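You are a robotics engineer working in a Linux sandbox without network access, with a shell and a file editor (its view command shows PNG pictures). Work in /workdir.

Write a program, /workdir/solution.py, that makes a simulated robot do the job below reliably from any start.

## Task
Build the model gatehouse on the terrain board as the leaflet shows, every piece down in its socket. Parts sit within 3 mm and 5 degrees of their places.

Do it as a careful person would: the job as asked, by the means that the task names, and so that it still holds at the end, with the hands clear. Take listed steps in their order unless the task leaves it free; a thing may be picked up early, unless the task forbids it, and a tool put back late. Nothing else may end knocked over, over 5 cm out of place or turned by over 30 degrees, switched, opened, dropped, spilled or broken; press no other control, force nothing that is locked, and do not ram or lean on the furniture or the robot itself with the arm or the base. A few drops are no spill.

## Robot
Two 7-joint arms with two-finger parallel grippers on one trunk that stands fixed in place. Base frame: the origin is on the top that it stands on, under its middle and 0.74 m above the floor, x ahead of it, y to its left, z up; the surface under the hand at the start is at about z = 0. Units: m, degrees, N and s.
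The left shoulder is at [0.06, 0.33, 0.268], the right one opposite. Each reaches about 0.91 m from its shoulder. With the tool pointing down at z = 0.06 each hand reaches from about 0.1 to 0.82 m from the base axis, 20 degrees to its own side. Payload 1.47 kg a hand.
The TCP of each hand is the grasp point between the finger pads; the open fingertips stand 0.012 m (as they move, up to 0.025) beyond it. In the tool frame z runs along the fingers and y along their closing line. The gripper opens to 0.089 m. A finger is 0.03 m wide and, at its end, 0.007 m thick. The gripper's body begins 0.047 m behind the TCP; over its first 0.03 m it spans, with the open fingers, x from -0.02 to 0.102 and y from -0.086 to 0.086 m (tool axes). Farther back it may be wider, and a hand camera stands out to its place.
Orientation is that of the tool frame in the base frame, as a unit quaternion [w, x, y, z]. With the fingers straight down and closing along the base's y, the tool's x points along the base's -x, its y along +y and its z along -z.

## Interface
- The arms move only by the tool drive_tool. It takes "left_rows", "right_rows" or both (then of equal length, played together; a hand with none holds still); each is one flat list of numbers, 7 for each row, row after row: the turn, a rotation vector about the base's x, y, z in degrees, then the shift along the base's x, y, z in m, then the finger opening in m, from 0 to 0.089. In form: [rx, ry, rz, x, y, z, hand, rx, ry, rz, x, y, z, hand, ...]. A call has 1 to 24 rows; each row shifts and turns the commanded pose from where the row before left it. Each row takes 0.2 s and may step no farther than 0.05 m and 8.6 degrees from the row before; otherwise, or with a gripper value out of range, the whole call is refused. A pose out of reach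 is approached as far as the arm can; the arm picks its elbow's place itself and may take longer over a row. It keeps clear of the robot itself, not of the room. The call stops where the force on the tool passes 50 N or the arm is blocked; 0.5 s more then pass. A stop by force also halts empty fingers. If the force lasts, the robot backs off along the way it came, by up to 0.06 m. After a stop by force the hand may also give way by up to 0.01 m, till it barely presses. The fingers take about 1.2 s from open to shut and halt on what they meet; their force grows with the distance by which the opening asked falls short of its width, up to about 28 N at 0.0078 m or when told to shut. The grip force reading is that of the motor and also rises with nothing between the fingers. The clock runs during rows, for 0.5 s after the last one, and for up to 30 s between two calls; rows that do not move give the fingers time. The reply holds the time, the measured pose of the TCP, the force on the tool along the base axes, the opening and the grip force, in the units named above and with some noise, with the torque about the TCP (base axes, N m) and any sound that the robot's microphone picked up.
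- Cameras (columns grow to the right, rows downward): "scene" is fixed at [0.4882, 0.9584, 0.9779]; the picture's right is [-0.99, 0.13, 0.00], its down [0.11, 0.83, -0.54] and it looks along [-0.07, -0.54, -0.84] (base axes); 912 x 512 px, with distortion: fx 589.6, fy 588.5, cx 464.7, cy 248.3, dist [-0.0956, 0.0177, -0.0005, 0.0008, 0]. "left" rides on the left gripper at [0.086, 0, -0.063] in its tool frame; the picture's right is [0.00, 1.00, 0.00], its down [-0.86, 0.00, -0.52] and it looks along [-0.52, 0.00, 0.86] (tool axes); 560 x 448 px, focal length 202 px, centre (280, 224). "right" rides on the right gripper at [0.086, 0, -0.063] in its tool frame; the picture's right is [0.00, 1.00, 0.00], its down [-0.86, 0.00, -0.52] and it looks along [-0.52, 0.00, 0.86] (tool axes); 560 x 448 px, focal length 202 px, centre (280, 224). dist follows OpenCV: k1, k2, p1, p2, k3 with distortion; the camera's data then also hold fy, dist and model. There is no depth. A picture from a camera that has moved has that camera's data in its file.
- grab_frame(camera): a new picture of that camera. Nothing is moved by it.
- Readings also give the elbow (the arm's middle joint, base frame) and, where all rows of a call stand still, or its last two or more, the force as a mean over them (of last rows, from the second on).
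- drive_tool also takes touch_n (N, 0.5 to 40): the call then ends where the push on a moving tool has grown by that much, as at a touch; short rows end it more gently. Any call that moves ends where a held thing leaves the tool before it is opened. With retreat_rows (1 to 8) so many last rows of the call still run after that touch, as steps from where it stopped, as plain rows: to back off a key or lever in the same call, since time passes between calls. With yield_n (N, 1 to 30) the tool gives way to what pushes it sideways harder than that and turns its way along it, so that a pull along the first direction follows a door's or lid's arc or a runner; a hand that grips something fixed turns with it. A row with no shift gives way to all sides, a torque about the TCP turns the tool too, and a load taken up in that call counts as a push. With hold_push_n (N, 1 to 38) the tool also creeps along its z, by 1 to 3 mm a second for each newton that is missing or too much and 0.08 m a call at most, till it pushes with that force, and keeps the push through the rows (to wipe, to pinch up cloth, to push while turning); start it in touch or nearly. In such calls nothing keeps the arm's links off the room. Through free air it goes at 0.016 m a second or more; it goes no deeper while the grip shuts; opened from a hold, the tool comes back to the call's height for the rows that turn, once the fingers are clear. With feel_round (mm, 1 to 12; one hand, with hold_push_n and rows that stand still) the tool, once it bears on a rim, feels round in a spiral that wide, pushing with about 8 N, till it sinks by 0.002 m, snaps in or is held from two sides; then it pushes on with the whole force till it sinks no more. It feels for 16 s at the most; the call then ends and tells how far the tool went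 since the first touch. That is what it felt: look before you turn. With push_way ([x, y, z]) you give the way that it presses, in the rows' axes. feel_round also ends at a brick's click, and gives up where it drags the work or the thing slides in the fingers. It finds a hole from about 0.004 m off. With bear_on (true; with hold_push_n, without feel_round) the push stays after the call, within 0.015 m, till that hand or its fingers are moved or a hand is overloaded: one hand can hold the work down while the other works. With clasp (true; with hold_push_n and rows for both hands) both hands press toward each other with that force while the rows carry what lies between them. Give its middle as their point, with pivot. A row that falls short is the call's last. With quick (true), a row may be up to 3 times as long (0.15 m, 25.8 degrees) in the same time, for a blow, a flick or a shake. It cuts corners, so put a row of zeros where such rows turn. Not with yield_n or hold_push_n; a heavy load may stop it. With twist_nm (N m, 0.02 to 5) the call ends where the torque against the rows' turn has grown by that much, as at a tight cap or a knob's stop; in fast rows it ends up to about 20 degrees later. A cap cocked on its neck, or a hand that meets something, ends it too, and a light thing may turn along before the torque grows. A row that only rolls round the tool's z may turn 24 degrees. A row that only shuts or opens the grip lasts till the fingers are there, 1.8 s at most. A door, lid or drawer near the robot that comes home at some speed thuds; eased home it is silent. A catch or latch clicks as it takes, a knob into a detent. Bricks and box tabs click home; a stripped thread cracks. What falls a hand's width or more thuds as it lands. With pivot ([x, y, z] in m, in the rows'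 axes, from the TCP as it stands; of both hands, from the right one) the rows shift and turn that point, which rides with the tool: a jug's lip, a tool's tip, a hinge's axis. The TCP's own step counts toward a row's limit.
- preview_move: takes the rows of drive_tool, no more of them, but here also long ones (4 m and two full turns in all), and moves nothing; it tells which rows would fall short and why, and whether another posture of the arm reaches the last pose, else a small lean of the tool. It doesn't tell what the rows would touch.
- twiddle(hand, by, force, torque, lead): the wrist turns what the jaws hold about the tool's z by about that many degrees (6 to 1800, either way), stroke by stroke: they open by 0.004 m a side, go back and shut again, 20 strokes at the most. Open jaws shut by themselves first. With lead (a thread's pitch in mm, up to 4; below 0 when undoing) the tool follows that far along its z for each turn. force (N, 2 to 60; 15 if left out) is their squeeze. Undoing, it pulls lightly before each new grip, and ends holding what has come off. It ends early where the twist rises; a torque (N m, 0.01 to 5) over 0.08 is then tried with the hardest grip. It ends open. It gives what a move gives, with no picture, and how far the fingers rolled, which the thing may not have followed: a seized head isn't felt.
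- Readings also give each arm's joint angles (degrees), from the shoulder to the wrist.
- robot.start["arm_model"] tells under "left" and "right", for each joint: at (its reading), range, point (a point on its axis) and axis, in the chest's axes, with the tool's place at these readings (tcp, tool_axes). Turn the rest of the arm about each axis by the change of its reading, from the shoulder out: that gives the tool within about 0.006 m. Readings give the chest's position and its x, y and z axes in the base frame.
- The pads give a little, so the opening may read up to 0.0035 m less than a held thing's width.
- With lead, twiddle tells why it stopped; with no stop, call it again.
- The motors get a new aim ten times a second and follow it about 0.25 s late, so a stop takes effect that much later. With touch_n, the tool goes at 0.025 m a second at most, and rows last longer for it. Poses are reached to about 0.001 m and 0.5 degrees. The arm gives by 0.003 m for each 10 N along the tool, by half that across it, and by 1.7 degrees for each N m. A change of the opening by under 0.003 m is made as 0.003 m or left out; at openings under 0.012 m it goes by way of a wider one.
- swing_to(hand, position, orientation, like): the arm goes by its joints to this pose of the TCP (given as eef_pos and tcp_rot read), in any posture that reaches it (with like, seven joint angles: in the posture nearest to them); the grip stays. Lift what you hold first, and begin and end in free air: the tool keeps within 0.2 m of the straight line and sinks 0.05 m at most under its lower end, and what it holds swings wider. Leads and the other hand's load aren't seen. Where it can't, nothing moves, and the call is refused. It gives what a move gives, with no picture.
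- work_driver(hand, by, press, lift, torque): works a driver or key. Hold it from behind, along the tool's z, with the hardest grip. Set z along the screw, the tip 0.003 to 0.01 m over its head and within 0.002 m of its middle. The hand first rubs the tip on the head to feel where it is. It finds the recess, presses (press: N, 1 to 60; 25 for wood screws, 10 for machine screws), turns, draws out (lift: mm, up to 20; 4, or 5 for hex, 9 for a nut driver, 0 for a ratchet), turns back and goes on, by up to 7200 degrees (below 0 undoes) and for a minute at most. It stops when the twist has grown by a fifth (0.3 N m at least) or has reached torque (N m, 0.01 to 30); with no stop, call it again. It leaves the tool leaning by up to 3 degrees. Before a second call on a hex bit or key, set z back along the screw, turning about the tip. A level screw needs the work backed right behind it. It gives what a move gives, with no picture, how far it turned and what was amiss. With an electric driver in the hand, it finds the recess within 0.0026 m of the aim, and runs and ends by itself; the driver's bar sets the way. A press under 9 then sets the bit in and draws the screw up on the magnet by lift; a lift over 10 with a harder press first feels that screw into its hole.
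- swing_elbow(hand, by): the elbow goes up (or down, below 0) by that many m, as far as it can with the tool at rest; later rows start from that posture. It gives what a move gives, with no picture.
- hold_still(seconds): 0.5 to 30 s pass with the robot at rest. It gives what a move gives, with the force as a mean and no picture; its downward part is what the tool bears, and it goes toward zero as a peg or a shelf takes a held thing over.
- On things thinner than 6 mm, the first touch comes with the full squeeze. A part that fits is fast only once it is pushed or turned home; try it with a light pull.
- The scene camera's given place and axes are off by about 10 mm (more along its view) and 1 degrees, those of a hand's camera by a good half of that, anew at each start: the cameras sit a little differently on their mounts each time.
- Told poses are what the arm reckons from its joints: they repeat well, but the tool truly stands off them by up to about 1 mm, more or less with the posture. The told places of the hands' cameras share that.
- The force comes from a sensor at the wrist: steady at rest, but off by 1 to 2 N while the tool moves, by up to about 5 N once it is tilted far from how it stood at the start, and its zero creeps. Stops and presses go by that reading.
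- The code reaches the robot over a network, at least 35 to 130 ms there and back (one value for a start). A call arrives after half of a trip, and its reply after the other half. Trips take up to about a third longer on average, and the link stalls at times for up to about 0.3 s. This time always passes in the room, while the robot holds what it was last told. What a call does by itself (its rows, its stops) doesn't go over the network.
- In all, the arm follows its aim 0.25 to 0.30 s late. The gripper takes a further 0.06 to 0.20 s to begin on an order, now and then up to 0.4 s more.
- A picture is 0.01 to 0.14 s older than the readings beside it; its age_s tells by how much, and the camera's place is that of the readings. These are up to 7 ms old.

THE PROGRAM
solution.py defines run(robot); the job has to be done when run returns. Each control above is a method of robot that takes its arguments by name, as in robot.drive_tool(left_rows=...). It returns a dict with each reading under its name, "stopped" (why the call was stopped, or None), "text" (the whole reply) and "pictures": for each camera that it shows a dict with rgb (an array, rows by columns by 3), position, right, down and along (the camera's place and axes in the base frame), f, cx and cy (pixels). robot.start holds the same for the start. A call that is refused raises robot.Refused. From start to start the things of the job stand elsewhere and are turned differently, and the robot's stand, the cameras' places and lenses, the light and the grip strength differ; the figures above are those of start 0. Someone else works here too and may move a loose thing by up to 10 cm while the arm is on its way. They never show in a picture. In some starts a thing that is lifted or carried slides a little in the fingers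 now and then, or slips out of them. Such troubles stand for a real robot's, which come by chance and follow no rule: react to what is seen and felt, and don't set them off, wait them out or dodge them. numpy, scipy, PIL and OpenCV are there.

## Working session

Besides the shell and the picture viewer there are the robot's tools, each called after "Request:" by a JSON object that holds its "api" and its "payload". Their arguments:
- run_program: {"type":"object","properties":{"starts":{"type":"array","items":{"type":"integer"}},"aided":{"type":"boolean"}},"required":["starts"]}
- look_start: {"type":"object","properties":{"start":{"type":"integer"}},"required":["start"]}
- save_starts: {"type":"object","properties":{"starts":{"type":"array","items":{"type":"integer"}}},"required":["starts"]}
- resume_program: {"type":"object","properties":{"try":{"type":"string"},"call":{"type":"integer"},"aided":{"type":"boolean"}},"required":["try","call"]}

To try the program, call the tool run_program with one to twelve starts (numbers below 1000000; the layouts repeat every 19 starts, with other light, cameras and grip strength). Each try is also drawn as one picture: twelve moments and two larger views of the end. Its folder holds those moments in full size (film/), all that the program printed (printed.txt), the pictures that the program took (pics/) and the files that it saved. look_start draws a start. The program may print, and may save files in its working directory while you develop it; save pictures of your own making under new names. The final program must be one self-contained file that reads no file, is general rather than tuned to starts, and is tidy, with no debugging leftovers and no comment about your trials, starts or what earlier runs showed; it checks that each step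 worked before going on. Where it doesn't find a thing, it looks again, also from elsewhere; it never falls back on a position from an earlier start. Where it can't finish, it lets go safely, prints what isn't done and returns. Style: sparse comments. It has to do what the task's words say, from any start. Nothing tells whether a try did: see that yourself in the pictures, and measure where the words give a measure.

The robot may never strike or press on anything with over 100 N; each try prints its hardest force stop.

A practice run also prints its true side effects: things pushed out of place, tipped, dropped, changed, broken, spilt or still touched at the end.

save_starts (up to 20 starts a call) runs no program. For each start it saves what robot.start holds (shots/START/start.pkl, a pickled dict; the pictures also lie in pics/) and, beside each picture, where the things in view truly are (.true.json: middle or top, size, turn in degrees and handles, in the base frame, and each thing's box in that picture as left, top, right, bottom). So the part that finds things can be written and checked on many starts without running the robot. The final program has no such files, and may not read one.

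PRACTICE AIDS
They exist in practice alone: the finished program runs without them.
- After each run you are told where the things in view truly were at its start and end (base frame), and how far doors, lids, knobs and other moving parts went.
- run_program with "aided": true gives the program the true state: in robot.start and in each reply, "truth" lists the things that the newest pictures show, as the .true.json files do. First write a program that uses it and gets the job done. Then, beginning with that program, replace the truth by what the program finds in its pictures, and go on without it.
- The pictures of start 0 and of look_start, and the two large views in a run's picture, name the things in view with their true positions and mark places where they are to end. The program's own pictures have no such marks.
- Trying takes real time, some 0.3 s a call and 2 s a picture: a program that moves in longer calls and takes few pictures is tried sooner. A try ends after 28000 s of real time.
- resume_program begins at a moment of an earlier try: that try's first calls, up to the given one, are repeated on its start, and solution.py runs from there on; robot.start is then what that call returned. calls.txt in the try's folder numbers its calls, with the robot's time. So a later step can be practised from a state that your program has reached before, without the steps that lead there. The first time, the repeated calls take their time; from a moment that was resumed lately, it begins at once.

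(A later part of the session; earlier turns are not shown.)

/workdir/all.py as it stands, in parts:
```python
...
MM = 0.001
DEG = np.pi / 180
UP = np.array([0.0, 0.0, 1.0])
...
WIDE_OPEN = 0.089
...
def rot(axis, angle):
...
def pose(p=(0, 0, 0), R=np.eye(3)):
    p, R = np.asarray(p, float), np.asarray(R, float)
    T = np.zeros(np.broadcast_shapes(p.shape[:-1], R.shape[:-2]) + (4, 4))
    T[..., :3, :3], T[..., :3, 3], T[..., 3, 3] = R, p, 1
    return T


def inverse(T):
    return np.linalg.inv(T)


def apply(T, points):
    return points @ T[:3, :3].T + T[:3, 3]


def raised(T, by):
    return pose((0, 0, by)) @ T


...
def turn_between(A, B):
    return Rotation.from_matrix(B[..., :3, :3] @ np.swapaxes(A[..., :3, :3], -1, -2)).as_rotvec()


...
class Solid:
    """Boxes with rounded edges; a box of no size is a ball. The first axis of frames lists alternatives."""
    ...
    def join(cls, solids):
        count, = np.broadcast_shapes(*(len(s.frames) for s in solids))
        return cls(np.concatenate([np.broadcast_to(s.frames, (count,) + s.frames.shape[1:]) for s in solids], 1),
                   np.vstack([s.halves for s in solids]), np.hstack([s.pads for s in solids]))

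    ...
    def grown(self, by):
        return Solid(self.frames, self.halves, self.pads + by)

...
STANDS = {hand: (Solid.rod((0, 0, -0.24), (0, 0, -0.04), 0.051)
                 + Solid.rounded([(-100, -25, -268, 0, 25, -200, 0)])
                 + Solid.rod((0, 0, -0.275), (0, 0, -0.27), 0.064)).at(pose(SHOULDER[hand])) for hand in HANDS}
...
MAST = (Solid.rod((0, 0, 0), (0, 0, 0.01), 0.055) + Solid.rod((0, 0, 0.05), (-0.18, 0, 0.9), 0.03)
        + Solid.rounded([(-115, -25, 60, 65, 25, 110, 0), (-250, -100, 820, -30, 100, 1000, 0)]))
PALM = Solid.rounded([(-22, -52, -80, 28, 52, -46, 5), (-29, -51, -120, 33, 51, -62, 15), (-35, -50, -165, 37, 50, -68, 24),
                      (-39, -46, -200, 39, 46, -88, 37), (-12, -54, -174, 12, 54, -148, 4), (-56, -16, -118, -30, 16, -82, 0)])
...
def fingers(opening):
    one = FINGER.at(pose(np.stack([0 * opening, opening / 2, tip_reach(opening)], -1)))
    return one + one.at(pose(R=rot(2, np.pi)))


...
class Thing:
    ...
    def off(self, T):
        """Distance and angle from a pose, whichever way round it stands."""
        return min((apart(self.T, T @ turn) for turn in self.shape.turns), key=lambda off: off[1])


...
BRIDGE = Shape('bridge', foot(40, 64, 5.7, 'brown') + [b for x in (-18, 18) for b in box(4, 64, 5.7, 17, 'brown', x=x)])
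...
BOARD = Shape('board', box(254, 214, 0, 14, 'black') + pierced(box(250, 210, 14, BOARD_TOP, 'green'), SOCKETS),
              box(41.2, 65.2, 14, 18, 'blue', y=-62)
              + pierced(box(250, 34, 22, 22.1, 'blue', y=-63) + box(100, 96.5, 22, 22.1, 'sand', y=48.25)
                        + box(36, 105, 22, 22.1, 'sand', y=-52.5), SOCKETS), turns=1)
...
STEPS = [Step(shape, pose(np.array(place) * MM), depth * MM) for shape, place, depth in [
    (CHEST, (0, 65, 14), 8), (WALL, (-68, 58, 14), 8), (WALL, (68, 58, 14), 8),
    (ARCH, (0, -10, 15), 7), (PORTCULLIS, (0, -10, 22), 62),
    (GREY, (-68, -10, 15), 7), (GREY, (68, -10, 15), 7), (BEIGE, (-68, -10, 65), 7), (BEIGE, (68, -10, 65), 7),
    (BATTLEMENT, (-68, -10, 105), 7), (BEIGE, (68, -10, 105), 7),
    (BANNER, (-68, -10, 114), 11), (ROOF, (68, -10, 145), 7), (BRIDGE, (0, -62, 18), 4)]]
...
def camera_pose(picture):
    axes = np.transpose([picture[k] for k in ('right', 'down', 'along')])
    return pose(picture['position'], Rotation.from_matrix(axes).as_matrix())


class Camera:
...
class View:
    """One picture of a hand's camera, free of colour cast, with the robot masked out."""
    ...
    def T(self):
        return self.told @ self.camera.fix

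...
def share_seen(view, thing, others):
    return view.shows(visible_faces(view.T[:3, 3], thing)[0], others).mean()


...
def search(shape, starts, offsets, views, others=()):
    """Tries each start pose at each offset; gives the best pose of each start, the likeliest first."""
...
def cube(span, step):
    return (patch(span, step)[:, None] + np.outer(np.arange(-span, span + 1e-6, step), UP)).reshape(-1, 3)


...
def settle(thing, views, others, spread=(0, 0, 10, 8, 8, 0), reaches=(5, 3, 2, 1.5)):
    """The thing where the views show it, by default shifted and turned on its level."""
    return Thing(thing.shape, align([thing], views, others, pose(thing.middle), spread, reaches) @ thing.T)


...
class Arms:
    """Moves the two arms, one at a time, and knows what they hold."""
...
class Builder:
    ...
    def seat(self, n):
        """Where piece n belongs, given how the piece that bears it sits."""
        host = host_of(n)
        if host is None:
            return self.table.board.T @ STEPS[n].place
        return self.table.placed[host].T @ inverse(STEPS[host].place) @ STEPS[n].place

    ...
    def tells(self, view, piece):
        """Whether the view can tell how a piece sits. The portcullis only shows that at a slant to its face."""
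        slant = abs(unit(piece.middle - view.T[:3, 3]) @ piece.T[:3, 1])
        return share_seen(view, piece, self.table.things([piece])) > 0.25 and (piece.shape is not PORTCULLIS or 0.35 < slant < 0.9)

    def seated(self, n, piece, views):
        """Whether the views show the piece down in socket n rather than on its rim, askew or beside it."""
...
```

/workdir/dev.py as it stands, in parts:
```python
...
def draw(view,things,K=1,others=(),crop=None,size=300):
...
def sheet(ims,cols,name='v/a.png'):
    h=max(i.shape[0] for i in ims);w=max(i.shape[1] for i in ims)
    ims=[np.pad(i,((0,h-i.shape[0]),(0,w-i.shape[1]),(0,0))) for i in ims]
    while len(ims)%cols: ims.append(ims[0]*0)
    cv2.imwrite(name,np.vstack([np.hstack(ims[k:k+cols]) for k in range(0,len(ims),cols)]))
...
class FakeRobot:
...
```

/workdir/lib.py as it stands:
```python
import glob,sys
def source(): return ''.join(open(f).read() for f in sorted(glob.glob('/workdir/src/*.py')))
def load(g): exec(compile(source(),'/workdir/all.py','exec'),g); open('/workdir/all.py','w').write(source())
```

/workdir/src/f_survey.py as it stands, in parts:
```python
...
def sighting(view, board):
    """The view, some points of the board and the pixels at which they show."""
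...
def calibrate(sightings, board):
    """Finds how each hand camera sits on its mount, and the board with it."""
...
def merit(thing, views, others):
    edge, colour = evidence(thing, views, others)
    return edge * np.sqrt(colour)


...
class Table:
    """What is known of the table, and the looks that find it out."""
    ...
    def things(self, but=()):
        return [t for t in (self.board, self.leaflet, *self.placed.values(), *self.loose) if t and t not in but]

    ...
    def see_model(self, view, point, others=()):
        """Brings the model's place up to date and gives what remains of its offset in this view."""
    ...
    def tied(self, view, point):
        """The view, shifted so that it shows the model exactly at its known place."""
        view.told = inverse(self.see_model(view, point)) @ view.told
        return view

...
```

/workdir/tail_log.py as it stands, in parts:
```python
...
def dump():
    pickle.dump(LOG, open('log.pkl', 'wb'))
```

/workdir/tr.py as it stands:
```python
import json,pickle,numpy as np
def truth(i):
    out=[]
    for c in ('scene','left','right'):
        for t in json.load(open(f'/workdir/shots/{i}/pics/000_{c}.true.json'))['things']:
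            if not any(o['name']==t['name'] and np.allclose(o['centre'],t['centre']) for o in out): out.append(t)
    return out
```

View /workdir/runs/038_start9009/film.png

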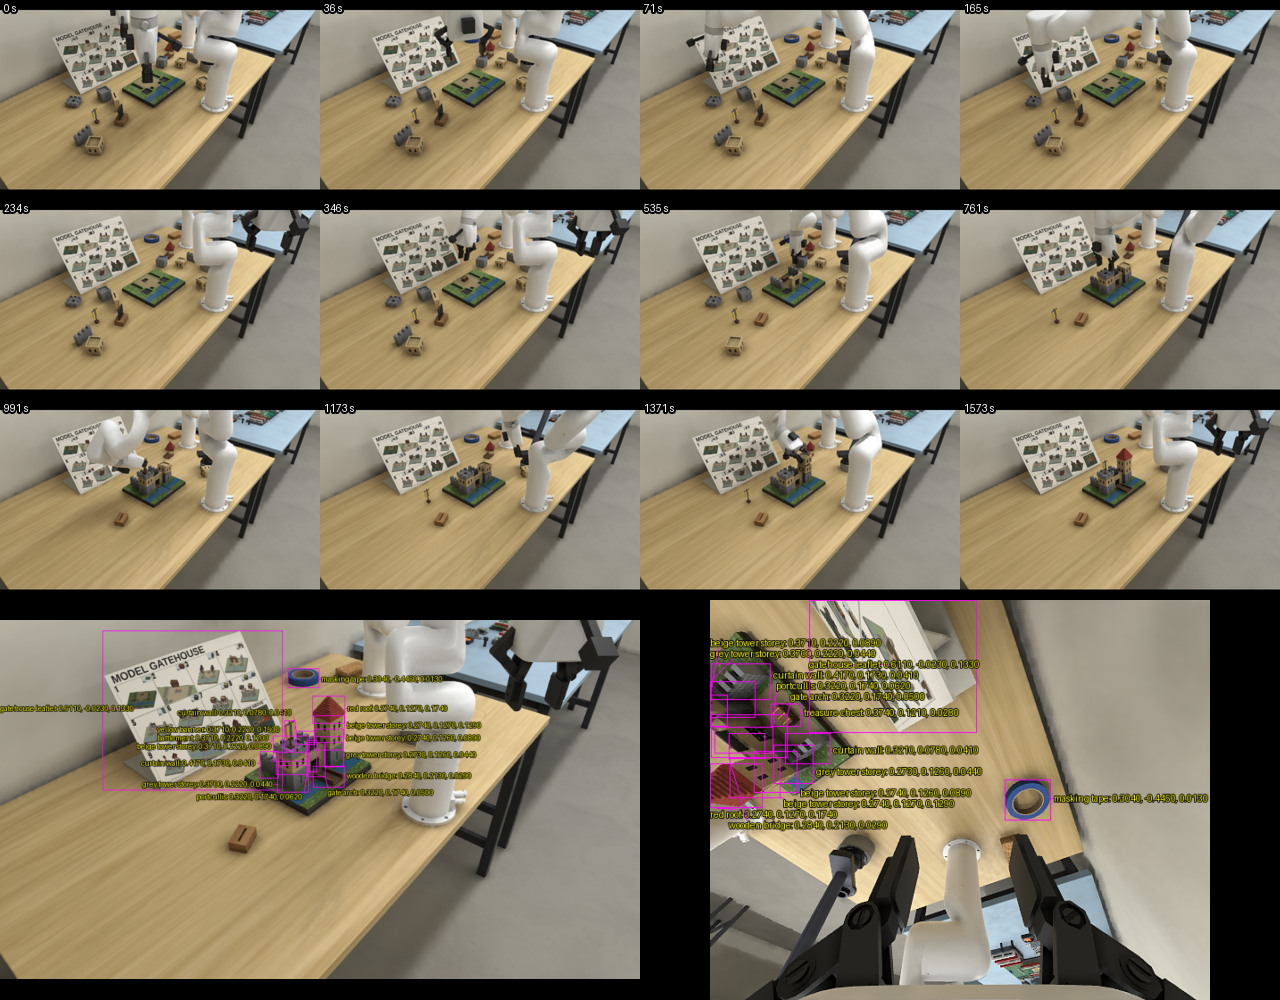

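```bash
cd /workdir && ls runs/038_start9009/pics | wc -l; ls runs/038_start9009/pics | tail -24; tail -75 runs/038_start9009/calls.txt | tr '\n' ';'; f=$(ls runs/038_start9009/pics/*.json | tail -1); cat $f | head -c 800
```

```text
472
956_left.json
956_left.png
959_left.json
959_left.png
962_left.json
962_left.png
965_left.json
965_left.png
968_left.json
968_left.png
973_left.json
973_left.png
978_left.json
978_left.png
982_left.json
982_left.png
985_left.json
985_left.png
989_left.json
989_left.png
993_left.json
993_left.png
998_left.json
998_left.png
875 1467.5 s drive_tool;876 1468.5 s hold_still;877 1468.6 s grab_frame;878 1472.1 s drive_tool;879 1473.2 s hold_still;880 1473.3 s grab_frame;881 1474.9 s drive_tool;882 1476.5 s drive_tool;883 1477.6 s hold_still;884 1477.6 s grab_frame;885 1480.4 s drive_tool;886 1482.5 s swing_to;887 1484.5 s swing_to;888 1485.4 s swing_to;889 1486.5 s hold_still;890 1486.5 s grab_frame;891 1490.4 s drive_tool;892 1491.5 s hold_still;893 1491.5 s grab_frame;894 1493.7 s drive_tool;895 1495.1 s drive_tool;896 1497.1 s drive_tool;897 1499.3 s swing_to;898 1500.5 s swing_to;899 1501.5 s hold_still;900 1501.6 s grab_frame;901 1507.0 s drive_tool;902 1508.1 s hold_still;903 1508.1 s grab_frame;904 1510.0 s drive_tool;905 1511.0 s hold_still;906 1511.1 s grab_frame;907 1512.2 s drive_tool;908 1513.3 s hold_still;909 1513.4 s grab_frame;910 1516.0 s drive_tool;911 1517.1 s hold_still;912 1517.2 s grab_frame;913 1518.8 s drive_tool;914 1520.4 s drive_tool;915 1521.5 s hold_still;916 1521.5 s grab_frame;917 1522.9 s swing_to;918 1525.6 s swing_to;919 1528.3 s swing_to;920 1529.4 s hold_still;921 1529.4 s grab_frame;922 1531.9 s swing_to;923 1534.1 s swing_to;924 1535.2 s hold_still;925 1535.2 s grab_frame;926 1538.6 s swing_to;927 1539.6 s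 hold_still;928 1539.7 s grab_frame;929 1543.2 s swing_to;930 1545.7 s swing_to;931 1546.8 s hold_still;932 1546.8 s grab_frame;933 1549.8 s swing_to;934 1550.7 s swing_to;935 1551.8 s hold_still;936 1551.8 s grab_frame;937 1553.4 s swing_to;938 1556.5 s swing_to;939 1559.5 s swing_to;940 1560.6 s hold_still;941 1560.7 s grab_frame;942 1563.1 s swing_to;943 1564.1 s hold_still;944 1564.2 s grab_frame;945 1567.2 s swing_to;946 1568.2 s hold_still;947 1568.3 s grab_frame;948 1571.2 s swing_to;949 1573.0 s swing_to;{"position": [0.2798, 0.3787, 0.2159], "right": [0.8662, 0.4997, 0.0034], "down": [0.239, -0.4201, 0.8754], "along": [0.4389, -0.7574, -0.4833], "f": 202.4, "cx": 280.0, "cy": 224.0, "age_s": 0.025}
```

```bash
cd /workdir && export OMP_NUM_THREADS=1 && ls runs/038_start9009/pics/*.png | sed 's/.*\///' | sort -n | tail -22 | tr '\n' ' '; cat > t61.py <<'E'
from dev import *
import glob,os,sys
d=sys.argv[1]
F=sorted(glob.glob(d+'/pics/*.png'),key=lambda f:int(os.path.basename(f).split('_')[0]))
a,b=int(sys.argv[2]),int(sys.argv[3]);step=int(sys.argv[4]) if len(sys.argv)>4 else 1
ims=[]
for f in F[a:b or None:step]:
    im=cv2.imread(f);im=cv2.resize(im,None,fx=.75,fy=.75,interpolation=cv2.INTER_AREA);cv2.putText(im,os.path.basename(f),(3,14),0,.5,(0,255,255),1);ims.append(im)
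sheet(ims,4)
E
python3 t61.py runs/038_start9009 -16 0
```

```text
918_left.png 921_left.png 930_left.png 933_left.png 936_left.png 940_left.png 946_left.png 949_left.png 956_left.png 959_left.png 962_left.png 965_left.png 968_left.png 973_left.png 978_left.png 982_left.png 985_left.png 989_left.png 993_left.png 998_left.png 1001_left.png 1004_left.png 
```

View /workdir/v/a.png

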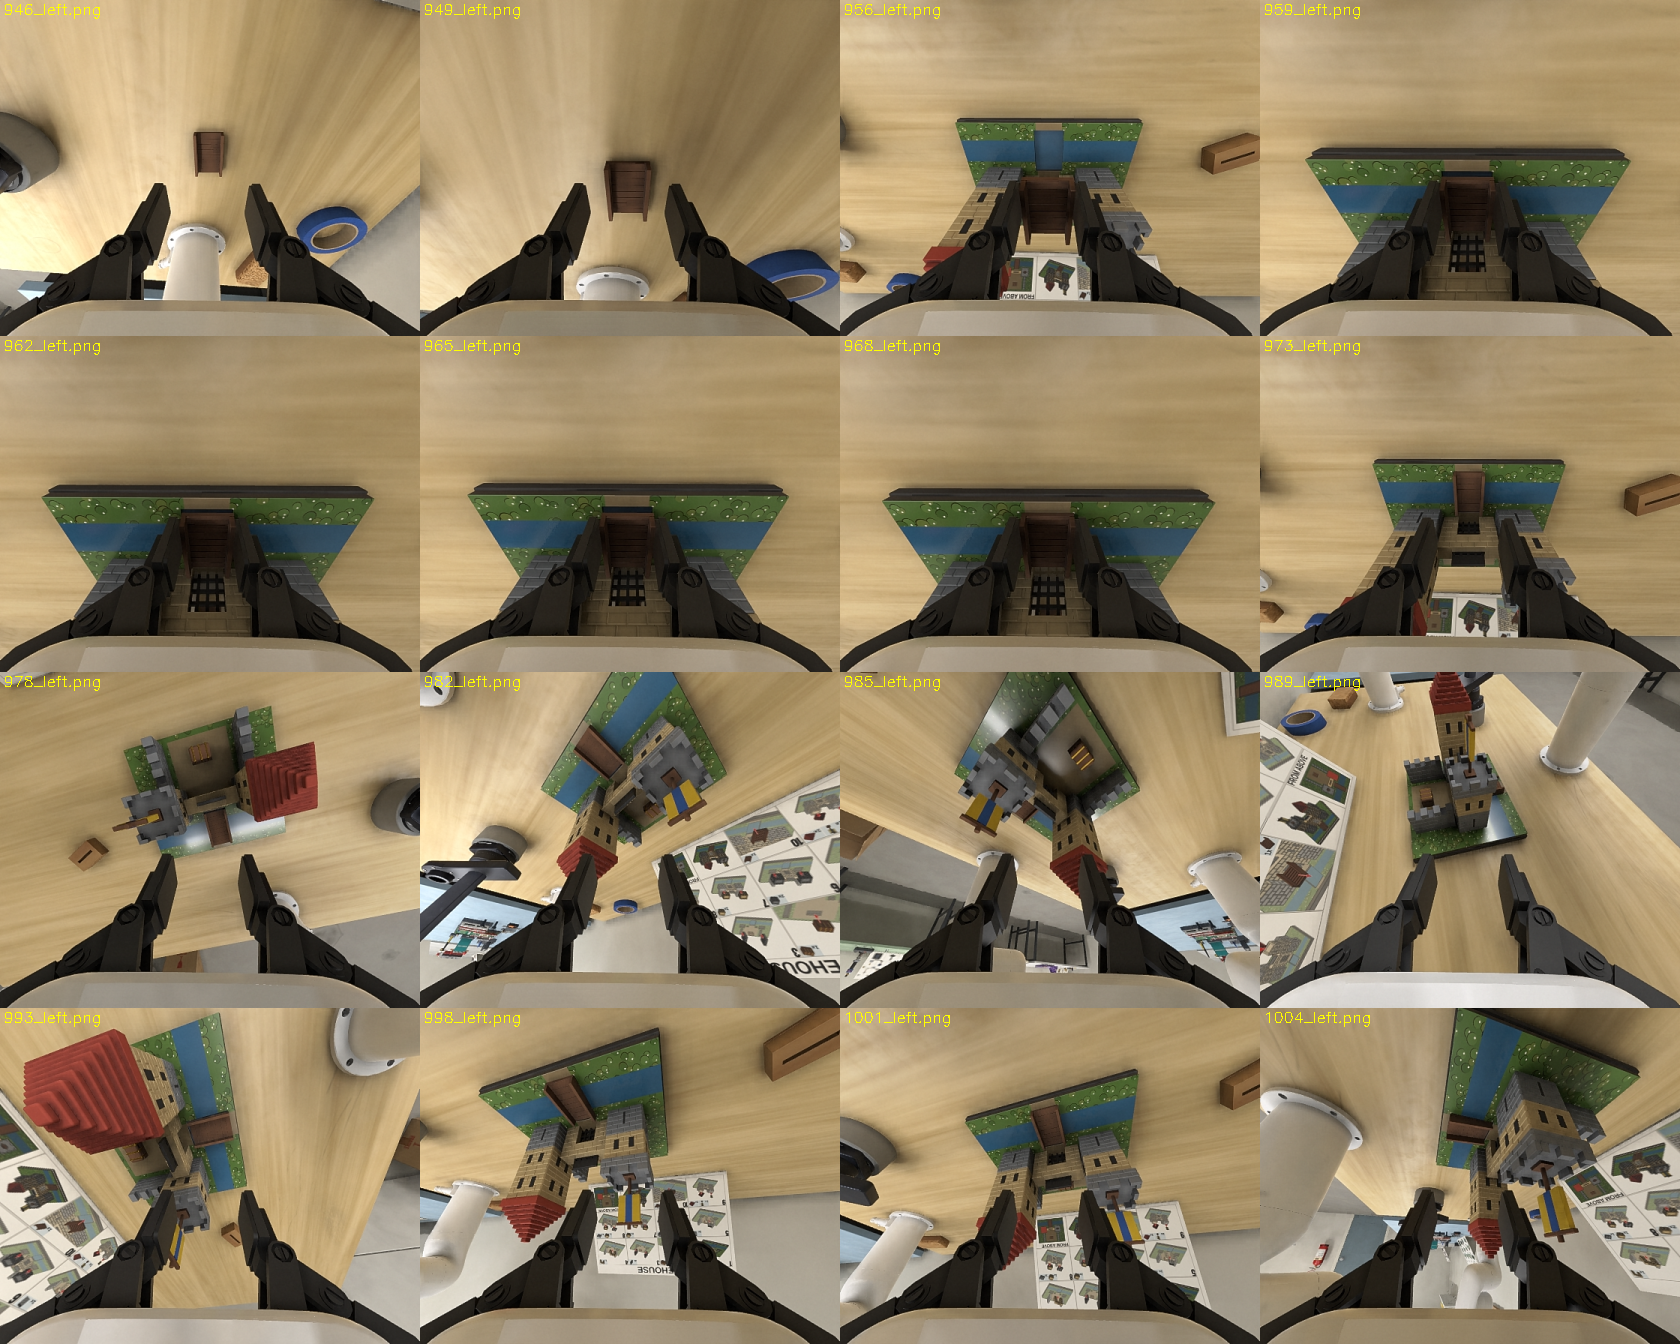

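```bash
cd /workdir && export OMP_NUM_THREADS=1 && cat > raw.py <<'E'
from dev import *
import glob,os
MOUNT=None
def mount():
    d=pickle.load(open('shots/0/start.pkl','rb'));a=Arms(FakeRobot(d));return inverse(a.tool('left'))@camera_pose(d['pictures']['left'])
MOUNT=mount()
def files(d,hand=None):
    F=sorted(glob.glob(d+'/pics/*.png'),key=lambda f:int(os.path.basename(f).split('_')[0]))
    return [f for f in F if 'scene' not in f and (hand is None or hand in os.path.basename(f))]
def raw_view(f,camera,opening=WIDE_OPEN):
    p=json.load(open(f[:-4]+'.json'));p['rgb']=cv2.imread(f)[...,::-1].copy()
    tool=camera_pose(p)@inverse(MOUNT)
    v=View(p,camera,tool,(PALM+fingers(np.array(opening))).grown(camera.slack),Solid.join([MAST,*STANDS.values()]));v.file=f;return v
def raw_calibrate(d,board,hand,count=14):
    cam=Camera();V=[raw_view(f,cam) for f in files(d,hand)[:count]]
    S=list(filter(None,(sighting(v,board) for v in V)));board=calibrate(S,board)
    V=[raw_view(f,cam) for f in files(d,hand)[:count]]
    S=list(filter(None,(sighting(v,board) for v in V)));board=calibrate(S,board)
    return cam,board,len(S)
E
cat > t62.py <<'E'
from raw import *
d='runs/038_start9009'
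board=Thing(BOARD,pose((.329,.166,0),rot(2,-135*DEG)))
cam,board,n=raw_calibrate(d,board,'left');print(n,board.T[:3,3],cam.fix.round(4))
pickle.dump((cam.fix,board.T),open('c9009.pkl','wb'))
E
python3 t62.py
```

```text
7 [ 0.32894133  0.16650015 -0.00082285] [[ 1.      0.0062 -0.0067  0.0025]
 [-0.0061  0.9999  0.0084  0.006 ]
 [ 0.0067 -0.0084  0.9999  0.0034]
 [ 0.      0.      0.      1.    ]]
```

```bash
cd /workdir && export OMP_NUM_THREADS=1 && cat > t63.py <<'E'
from raw import *
d='runs/038_start9009'
cam=Camera();cam.fix,T=pickle.load(open('c9009.pkl','rb'));cam.slack=MM
t=Table.__new__(Table);t.board=Thing(BOARD,T);t.leaflet=None;t.loose=[];t.placed={n:Thing(s.shape,T@s.place) for n,s in enumerate(STEPS[:13])}
b=Builder.__new__(Builder);b.table=t
def rel(T):
    D=inverse(b.seat(13))@T;return (D[:3,3]*1000).round(1).tolist(),np.degrees(turn_between(np.eye(4),D)).round(1).tolist()
if __name__=='__main__':
  V=[];ims=[]
  t.placed[13]=Thing(BRIDGE,b.seat(13))
  for k in (973,978,982,985,989,993,998,1001,1004):
    v=raw_view(f'{d}/pics/{k}_left.png',cam,.048 if k==973 else .048)
    t.tied(v,t.board.middle+.05*UP);p=t.placed[13];p.T=b.seat(13);others=t.things([p])
    s=share_seen(v,p,others);tell=b.tells(v,p)
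    down=settle(p,[v],others,(0,0,1.2,.7,.7,0),(3,2,1.5))
    true=Thing(BRIDGE,p.T@pose((0,-.0028,.002),rot(0,-3.6*DEG)));fit=settle(true,[v],others,(3,3,3,2,2,1.5))
    print(k,round(s,2),tell,'down',rel(down.T),round(merit(down,[v],others),2),'tilt',rel(fit.T),round(merit(fit,[v],others),2),[round(share_seen(v,x,t.things([x])),1) for x in (t.placed[0],t.placed[4])])
    if tell:
        V.append(v);ims+=[draw(v,[down],others=others,crop=down,size=400),draw(v,[fit],others=others,crop=down,size=400)]
        print('   seated so far',b.seated(13,Thing(BRIDGE,p.T),[v]))
  sheet(ims[:12],4)
E
python3 t63.py
```

```text
973 1.0 True down ([-0.0, -0.3, 0.0], [0.0, -0.0, -0.1]) 0.8 tilt ([-0.0, -2.0, 2.4], [-2.5, -0.5, -0.2]) 0.85 [np.float64(0.0), np.float64(0.5)]
   seated so far False
978 1.0 True down ([0.4, 0.4, 0.0], [0.0, -0.0, -0.0]) 0.73 tilt ([0.4, -2.3, 2.0], [-3.1, 0.4, -0.1]) 0.84 [np.float64(1.0), np.float64(1.0)]
   seated so far False
982 1.0 True down ([0.5, -0.1, 0.0], [-0.0, 0.0, 0.9]) 0.73 tilt ([0.1, -2.1, 1.4], [-3.1, 0.3, 0.1]) 0.87 [np.float64(0.8), np.float64(0.3)]
   seated so far False
985 0.47 True down ([0.3, -0.0, 0.0], [-0.0, 0.0, 0.3]) 0.53 tilt ([-0.4, -2.1, 1.6], [-3.0, 0.3, -0.1]) 0.7 [np.float64(1.0), np.float64(0.4)]
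   seated so far False
989 0.02 False down ([-0.0, -0.0, -0.0], [-0.0, 0.0, 0.0]) 0.11 tilt ([-0.3, -2.5, 1.8], [-3.2, 0.2, -0.3]) 0.4 [np.float64(1.0), np.float64(0.2)]
993 1.0 True down ([-0.0, 0.1, -0.0], [0.0, -0.0, -0.7]) 0.75 tilt ([0.1, -2.4, 1.6], [-3.6, 0.7, 0.0]) 0.83 [np.float64(0.8), np.float64(0.3)]
   seated so far False
998 1.0 True down ([1.0, -0.3, 0.0], [-0.0, 0.0, 0.4]) 0.69 tilt ([0.0, -1.7, 1.9], [-3.0, 0.6, 0.1]) 0.82 [np.float64(0.0), np.float64(0.4)]
   seated so far False
1001 1.0 True down ([0.1, -0.1, 0.0], [-0.0, 0.0, 0.2]) 0.79 tilt ([-0.0, -1.4, 1.7], [-2.0, -0.4, -0.0]) 0.8 [np.float64(0.0), np.float64(0.5)]
   seated so far True
1004 1.0 True down ([0.2, -0.6, 0.0], [0.0, -0.0, -0.3]) 0.46 tilt ([-0.3, -2.4, 1.7], [-2.8, 0.4, 0.7]) 0.76 [np.float64(0.0), np.float64(0.1)]
   seated so far False
```

View /workdir/v/a.png

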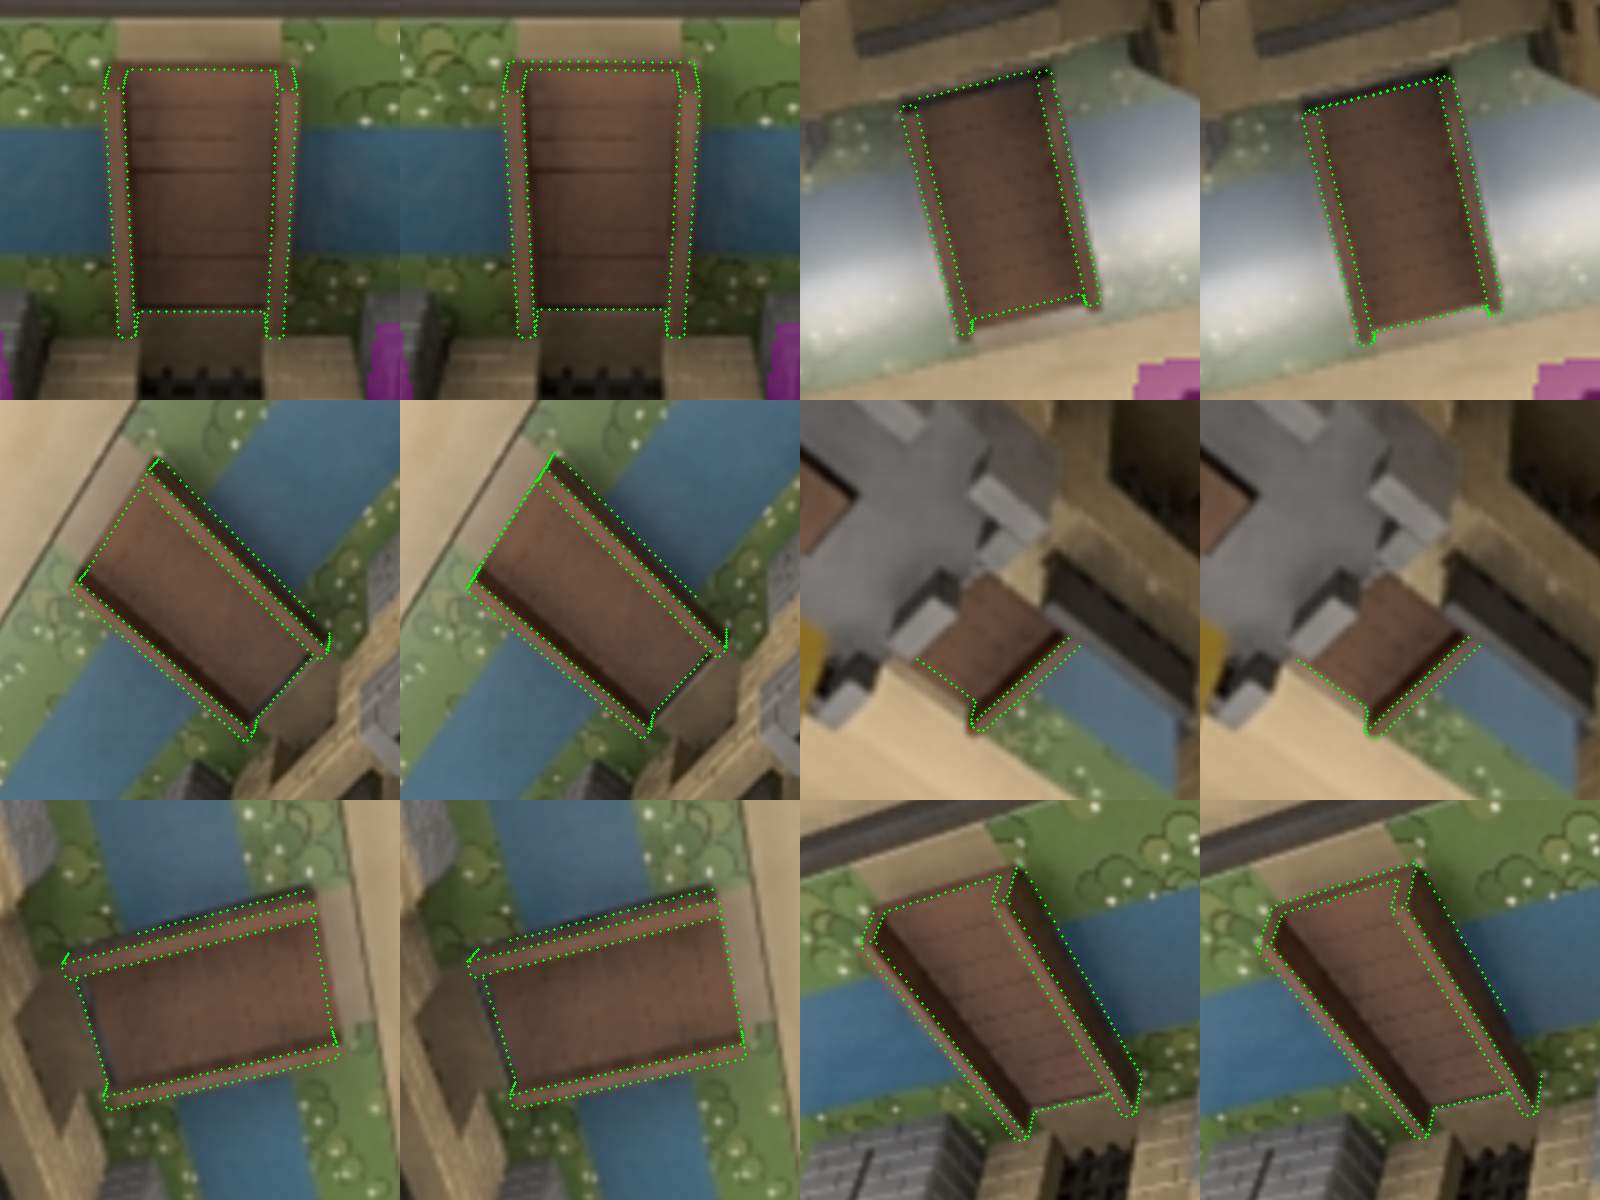

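```bash
cd /workdir && export OMP_NUM_THREADS=1 && cat > t64.py <<'E'
from t63 import *
V=[]
t.placed[13]=Thing(BRIDGE,b.seat(13))
for k in (978,982,985,989,993,998,1001,1004):
    v=raw_view(f'{d}/pics/{k}_left.png',cam,.048)
    t.tied(v,t.board.middle+.05*UP);p=t.placed[13];p.T=b.seat(13);others=t.things([p])
    if b.tells(v,p): V.append(v)
    down=settle(p,V,others,(0,0,1.2,.7,.7,0),(3,2,1.5));rim=.004
    starts = [raised(p.T, rim)] + [raised(p.T, rim / 2) @ pose(R=rot(axis, angle * DEG)) for axis in (0, 1) for angle in (-9, 9)]
    fits=[settle(Thing(p.shape, T), V, others, (3, 3, 3, 2, 2, 1.5)) for T in starts]
    print(k,len(V),b.seated(13,Thing(BRIDGE,p.T),V),'down',rel(down.T)[0],round(merit(down,V,others),2),[(round(merit(f,V,others),2),round(f.off(down.T)[0]*1000,1),round(f.off(down.T)[1]/DEG,1)) for f in fits])
del t.placed[13]
print('--- insertion')
ims=[]
for k in (956,959,962,965,968):
    v=raw_view(f'{d}/pics/{k}_left.png',cam,.04)
    rest=t.see_model(v,b.seat(13)[:3,3]);seat=rest@b.seat(13)
    D=inverse(seat)@v.tool;print(k,'tool',(D[:3,3]*1000).round(1),D[:3,2].round(3),'rest',(apply(rest,b.seat(13)[:3,3])-b.seat(13)[:3,3]).round(4))
    if k>956:
        pads=pose(v.tool[:3,3],seat[:3,:3]);out=[]
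        starts=[seat@pose(R=rot(0,a*DEG)) for a in (-8,-4,0,4,8)]
        for s,T in search(BRIDGE,starts,cube(.012,.001)[np.abs(cube(.012,.001)@seat[:3,0])<.001],[v],t.things()):
            f=settle(Thing(BRIDGE,T),[v],t.things(),(3,.5,.5,2,2,2),(3,2,1.5));out.append((merit(f,[v],t.things()),f))
        for m,f in sorted(out,key=lambda o:-o[0])[:3]:
            D=inverse(seat)@f.T;H=inverse(v.tool)@f.T;print('    ',round(m,2),(D[:3,3]*1000).round(1),np.degrees(turn_between(np.eye(4),D)).round(1),'in tool',(H[:3,3]*1000).round(1))
        f=max(out,key=lambda o:o[0])[1];v.rgb=v.rgb*2;ims+=[draw(v,[],crop=f,size=500),draw(v,[f],others=t.things(),crop=f,size=500)]
sheet(ims,4)
E
python3 t64.py
```

```text
978 1 False down [0.4, 0.4, 0.0] 0.73 [(np.float64(0.76), np.float64(4.2), np.float64(0.4)), (np.float64(0.75), np.float64(3.3), np.float64(9.1)), (np.float64(0.77), np.float64(2.6), np.float64(8.3)), (np.float64(0.76), np.float64(3.1), np.float64(5.9)), (np.float64(0.76), np.float64(3.0), np.float64(6.4))]
982 2 False down [0.5, 0.1, 0.0] 0.75 [(np.float64(0.87), np.float64(2.6), np.float64(2.4)), (np.float64(0.88), np.float64(2.5), np.float64(4.4)), (np.float64(0.76), np.float64(1.8), np.float64(4.3)), (np.float64(0.71), np.float64(3.1), np.float64(5.8)), (np.float64(0.77), np.float64(3.5), np.float64(6.6))]
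985 3 False down [0.2, 0.0, 0.0] 0.73 [(np.float64(0.87), np.float64(2.7), np.float64(2.5)), (np.float64(0.88), np.float64(2.5), np.float64(4.3)), (np.float64(0.78), np.float64(2.0), np.float64(2.9)), (np.float64(0.76), np.float64(2.7), np.float64(5.2)), (np.float64(0.79), np.float64(3.5), np.float64(6.7))]
989 3 False down [-0.9, 0.1, -0.0] 0.72 [(np.float64(0.87), np.float64(2.6), np.float64(2.6)), (np.float64(0.88), np.float64(2.5), np.float64(4.3)), (np.float64(0.77), np.float64(2.0), np.float64(3.0)), (np.float64(0.82), np.float64(2.7), np.float64(5.1)), (np.float64(0.78), np.float64(3.6), np.float64(6.9))]
993 4 False down [0.5, 0.2, 0.0] 0.72 [(np.float64(0.88), np.float64(2.7), np.float64(3.0)), (np.float64(0.88), np.float64(2.7), np.float64(3.9)), (np.float64(0.84), np.float64(2.5), np.float64(1.1)), (np.float64(0.82), np.float64(2.7), np.float64(4.1)), (np.float64(0.84), np.float64(3.1), np.float64(5.0))]
998 5 True down [0.6, -0.5, 0.0] 0.68 [(np.float64(0.88), np.float64(2.2), np.float64(3.1)), (np.float64(0.87), np.float64(2.2), np.float64(3.8)), (np.float64(0.86), np.float64(2.1), np.float64(2.3)), (np.float64(0.66), np.float64(2.1), np.float64(8.4)), (np.float64(0.87), np.float64(2.2), np.float64(3.3))]
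1001 6 True down [0.1, -0.2, 0.0] 0.7 [(np.float64(0.86), np.float64(2.4), np.float64(2.9)), (np.float64(0.86), np.float64(2.3), np.float64(3.6)), (np.float64(0.85), np.float64(2.3), np.float64(2.2)), (np.float64(0.86), np.float64(2.2), np.float64(2.9)), (np.float64(0.86), np.float64(2.4), np.float64(3.1))]
1004 7 True down [0.2, -0.8, 0.0] 0.67 [(np.float64(0.85), np.float64(2.2), np.float64(3.0)), (np.float64(0.85), np.float64(2.2), np.float64(3.5)), (np.float64(0.85), np.float64(2.1), np.float64(2.4)), (np.float64(0.85), np.float64(2.1), np.float64(2.9)), (np.float64(0.85), np.float64(2.2), np.float64(3.0))]
--- insertion
956 tool [  0.4 -19.1 143.6] [-0.002  0.006 -1.   ] rest [0.     0.     0.0004]
959 tool [  0.3 -19.4  43.1] [-0.001 -0.002 -1.   ] rest [ 0.     -0.      0.0003]
     0.53 [-0.1 -1.   6.7] [-0.  0.  0.] in tool [-18.5   0.4  36.3]
     0.52 [0.1 7.7 6.1] [-4.2  0.1 -0.1] in tool [-27.1   0.1  37. ]
     0.52 [-1.7 11.  -1.3] [-8.5  0.6  0.1] in tool [-30.5   1.9  44.3]
962 tool [  0.3 -19.3  40.3] [-0.001 -0.003 -1.   ] rest [ 0.     -0.      0.0004]
     0.49 [ 0.1 12.8  4.4] [ 4.9 -0.8 -0.1] in tool [-32.2   0.1  35.8]
     0.48 [-0.1 -2.9  3.4] [-4.4  0.3  0.1] in tool [-16.6   0.3  36.8]
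     0.44 [  0.  -13.5   3.2] [ 0.3 -0.3 -0. ] in tool [-6.   0.2 37.1]
965 tool [  0.3 -19.7  44.8] [-0.    -0.003 -1.   ] rest [ 0.     -0.      0.0003]
     0.54 [-0.3  0.7  8.9] [-1.2  1.   0. ] in tool [-20.6   0.6  35.8]
     0.48 [0.1 0.6 8.9] [-3.8 -0.1  0. ] in tool [-20.5   0.3  35.9]
     0.44 [-1.  11.9 -1.3] [-8.5  0.4  0.1] in tool [-31.8   1.3  46. ]
968 tool [  1.  -21.8  38.8] [-0.002 -0.003 -1.   ] rest [0.     0.     0.0005]
     0.56 [0.6 0.4 2.2] [-5.   0.7 -0. ] in tool [-22.3   0.4  36.5]
     0.55 [ 0.6 -2.9  1.8] [ 0.3 -0.2 -0. ] in tool [-19.    0.3  36.9]
     0.52 [0.5 2.6 2.4] [-8.4  0.3 -0. ] in tool [-24.4   0.5  36.3]
```

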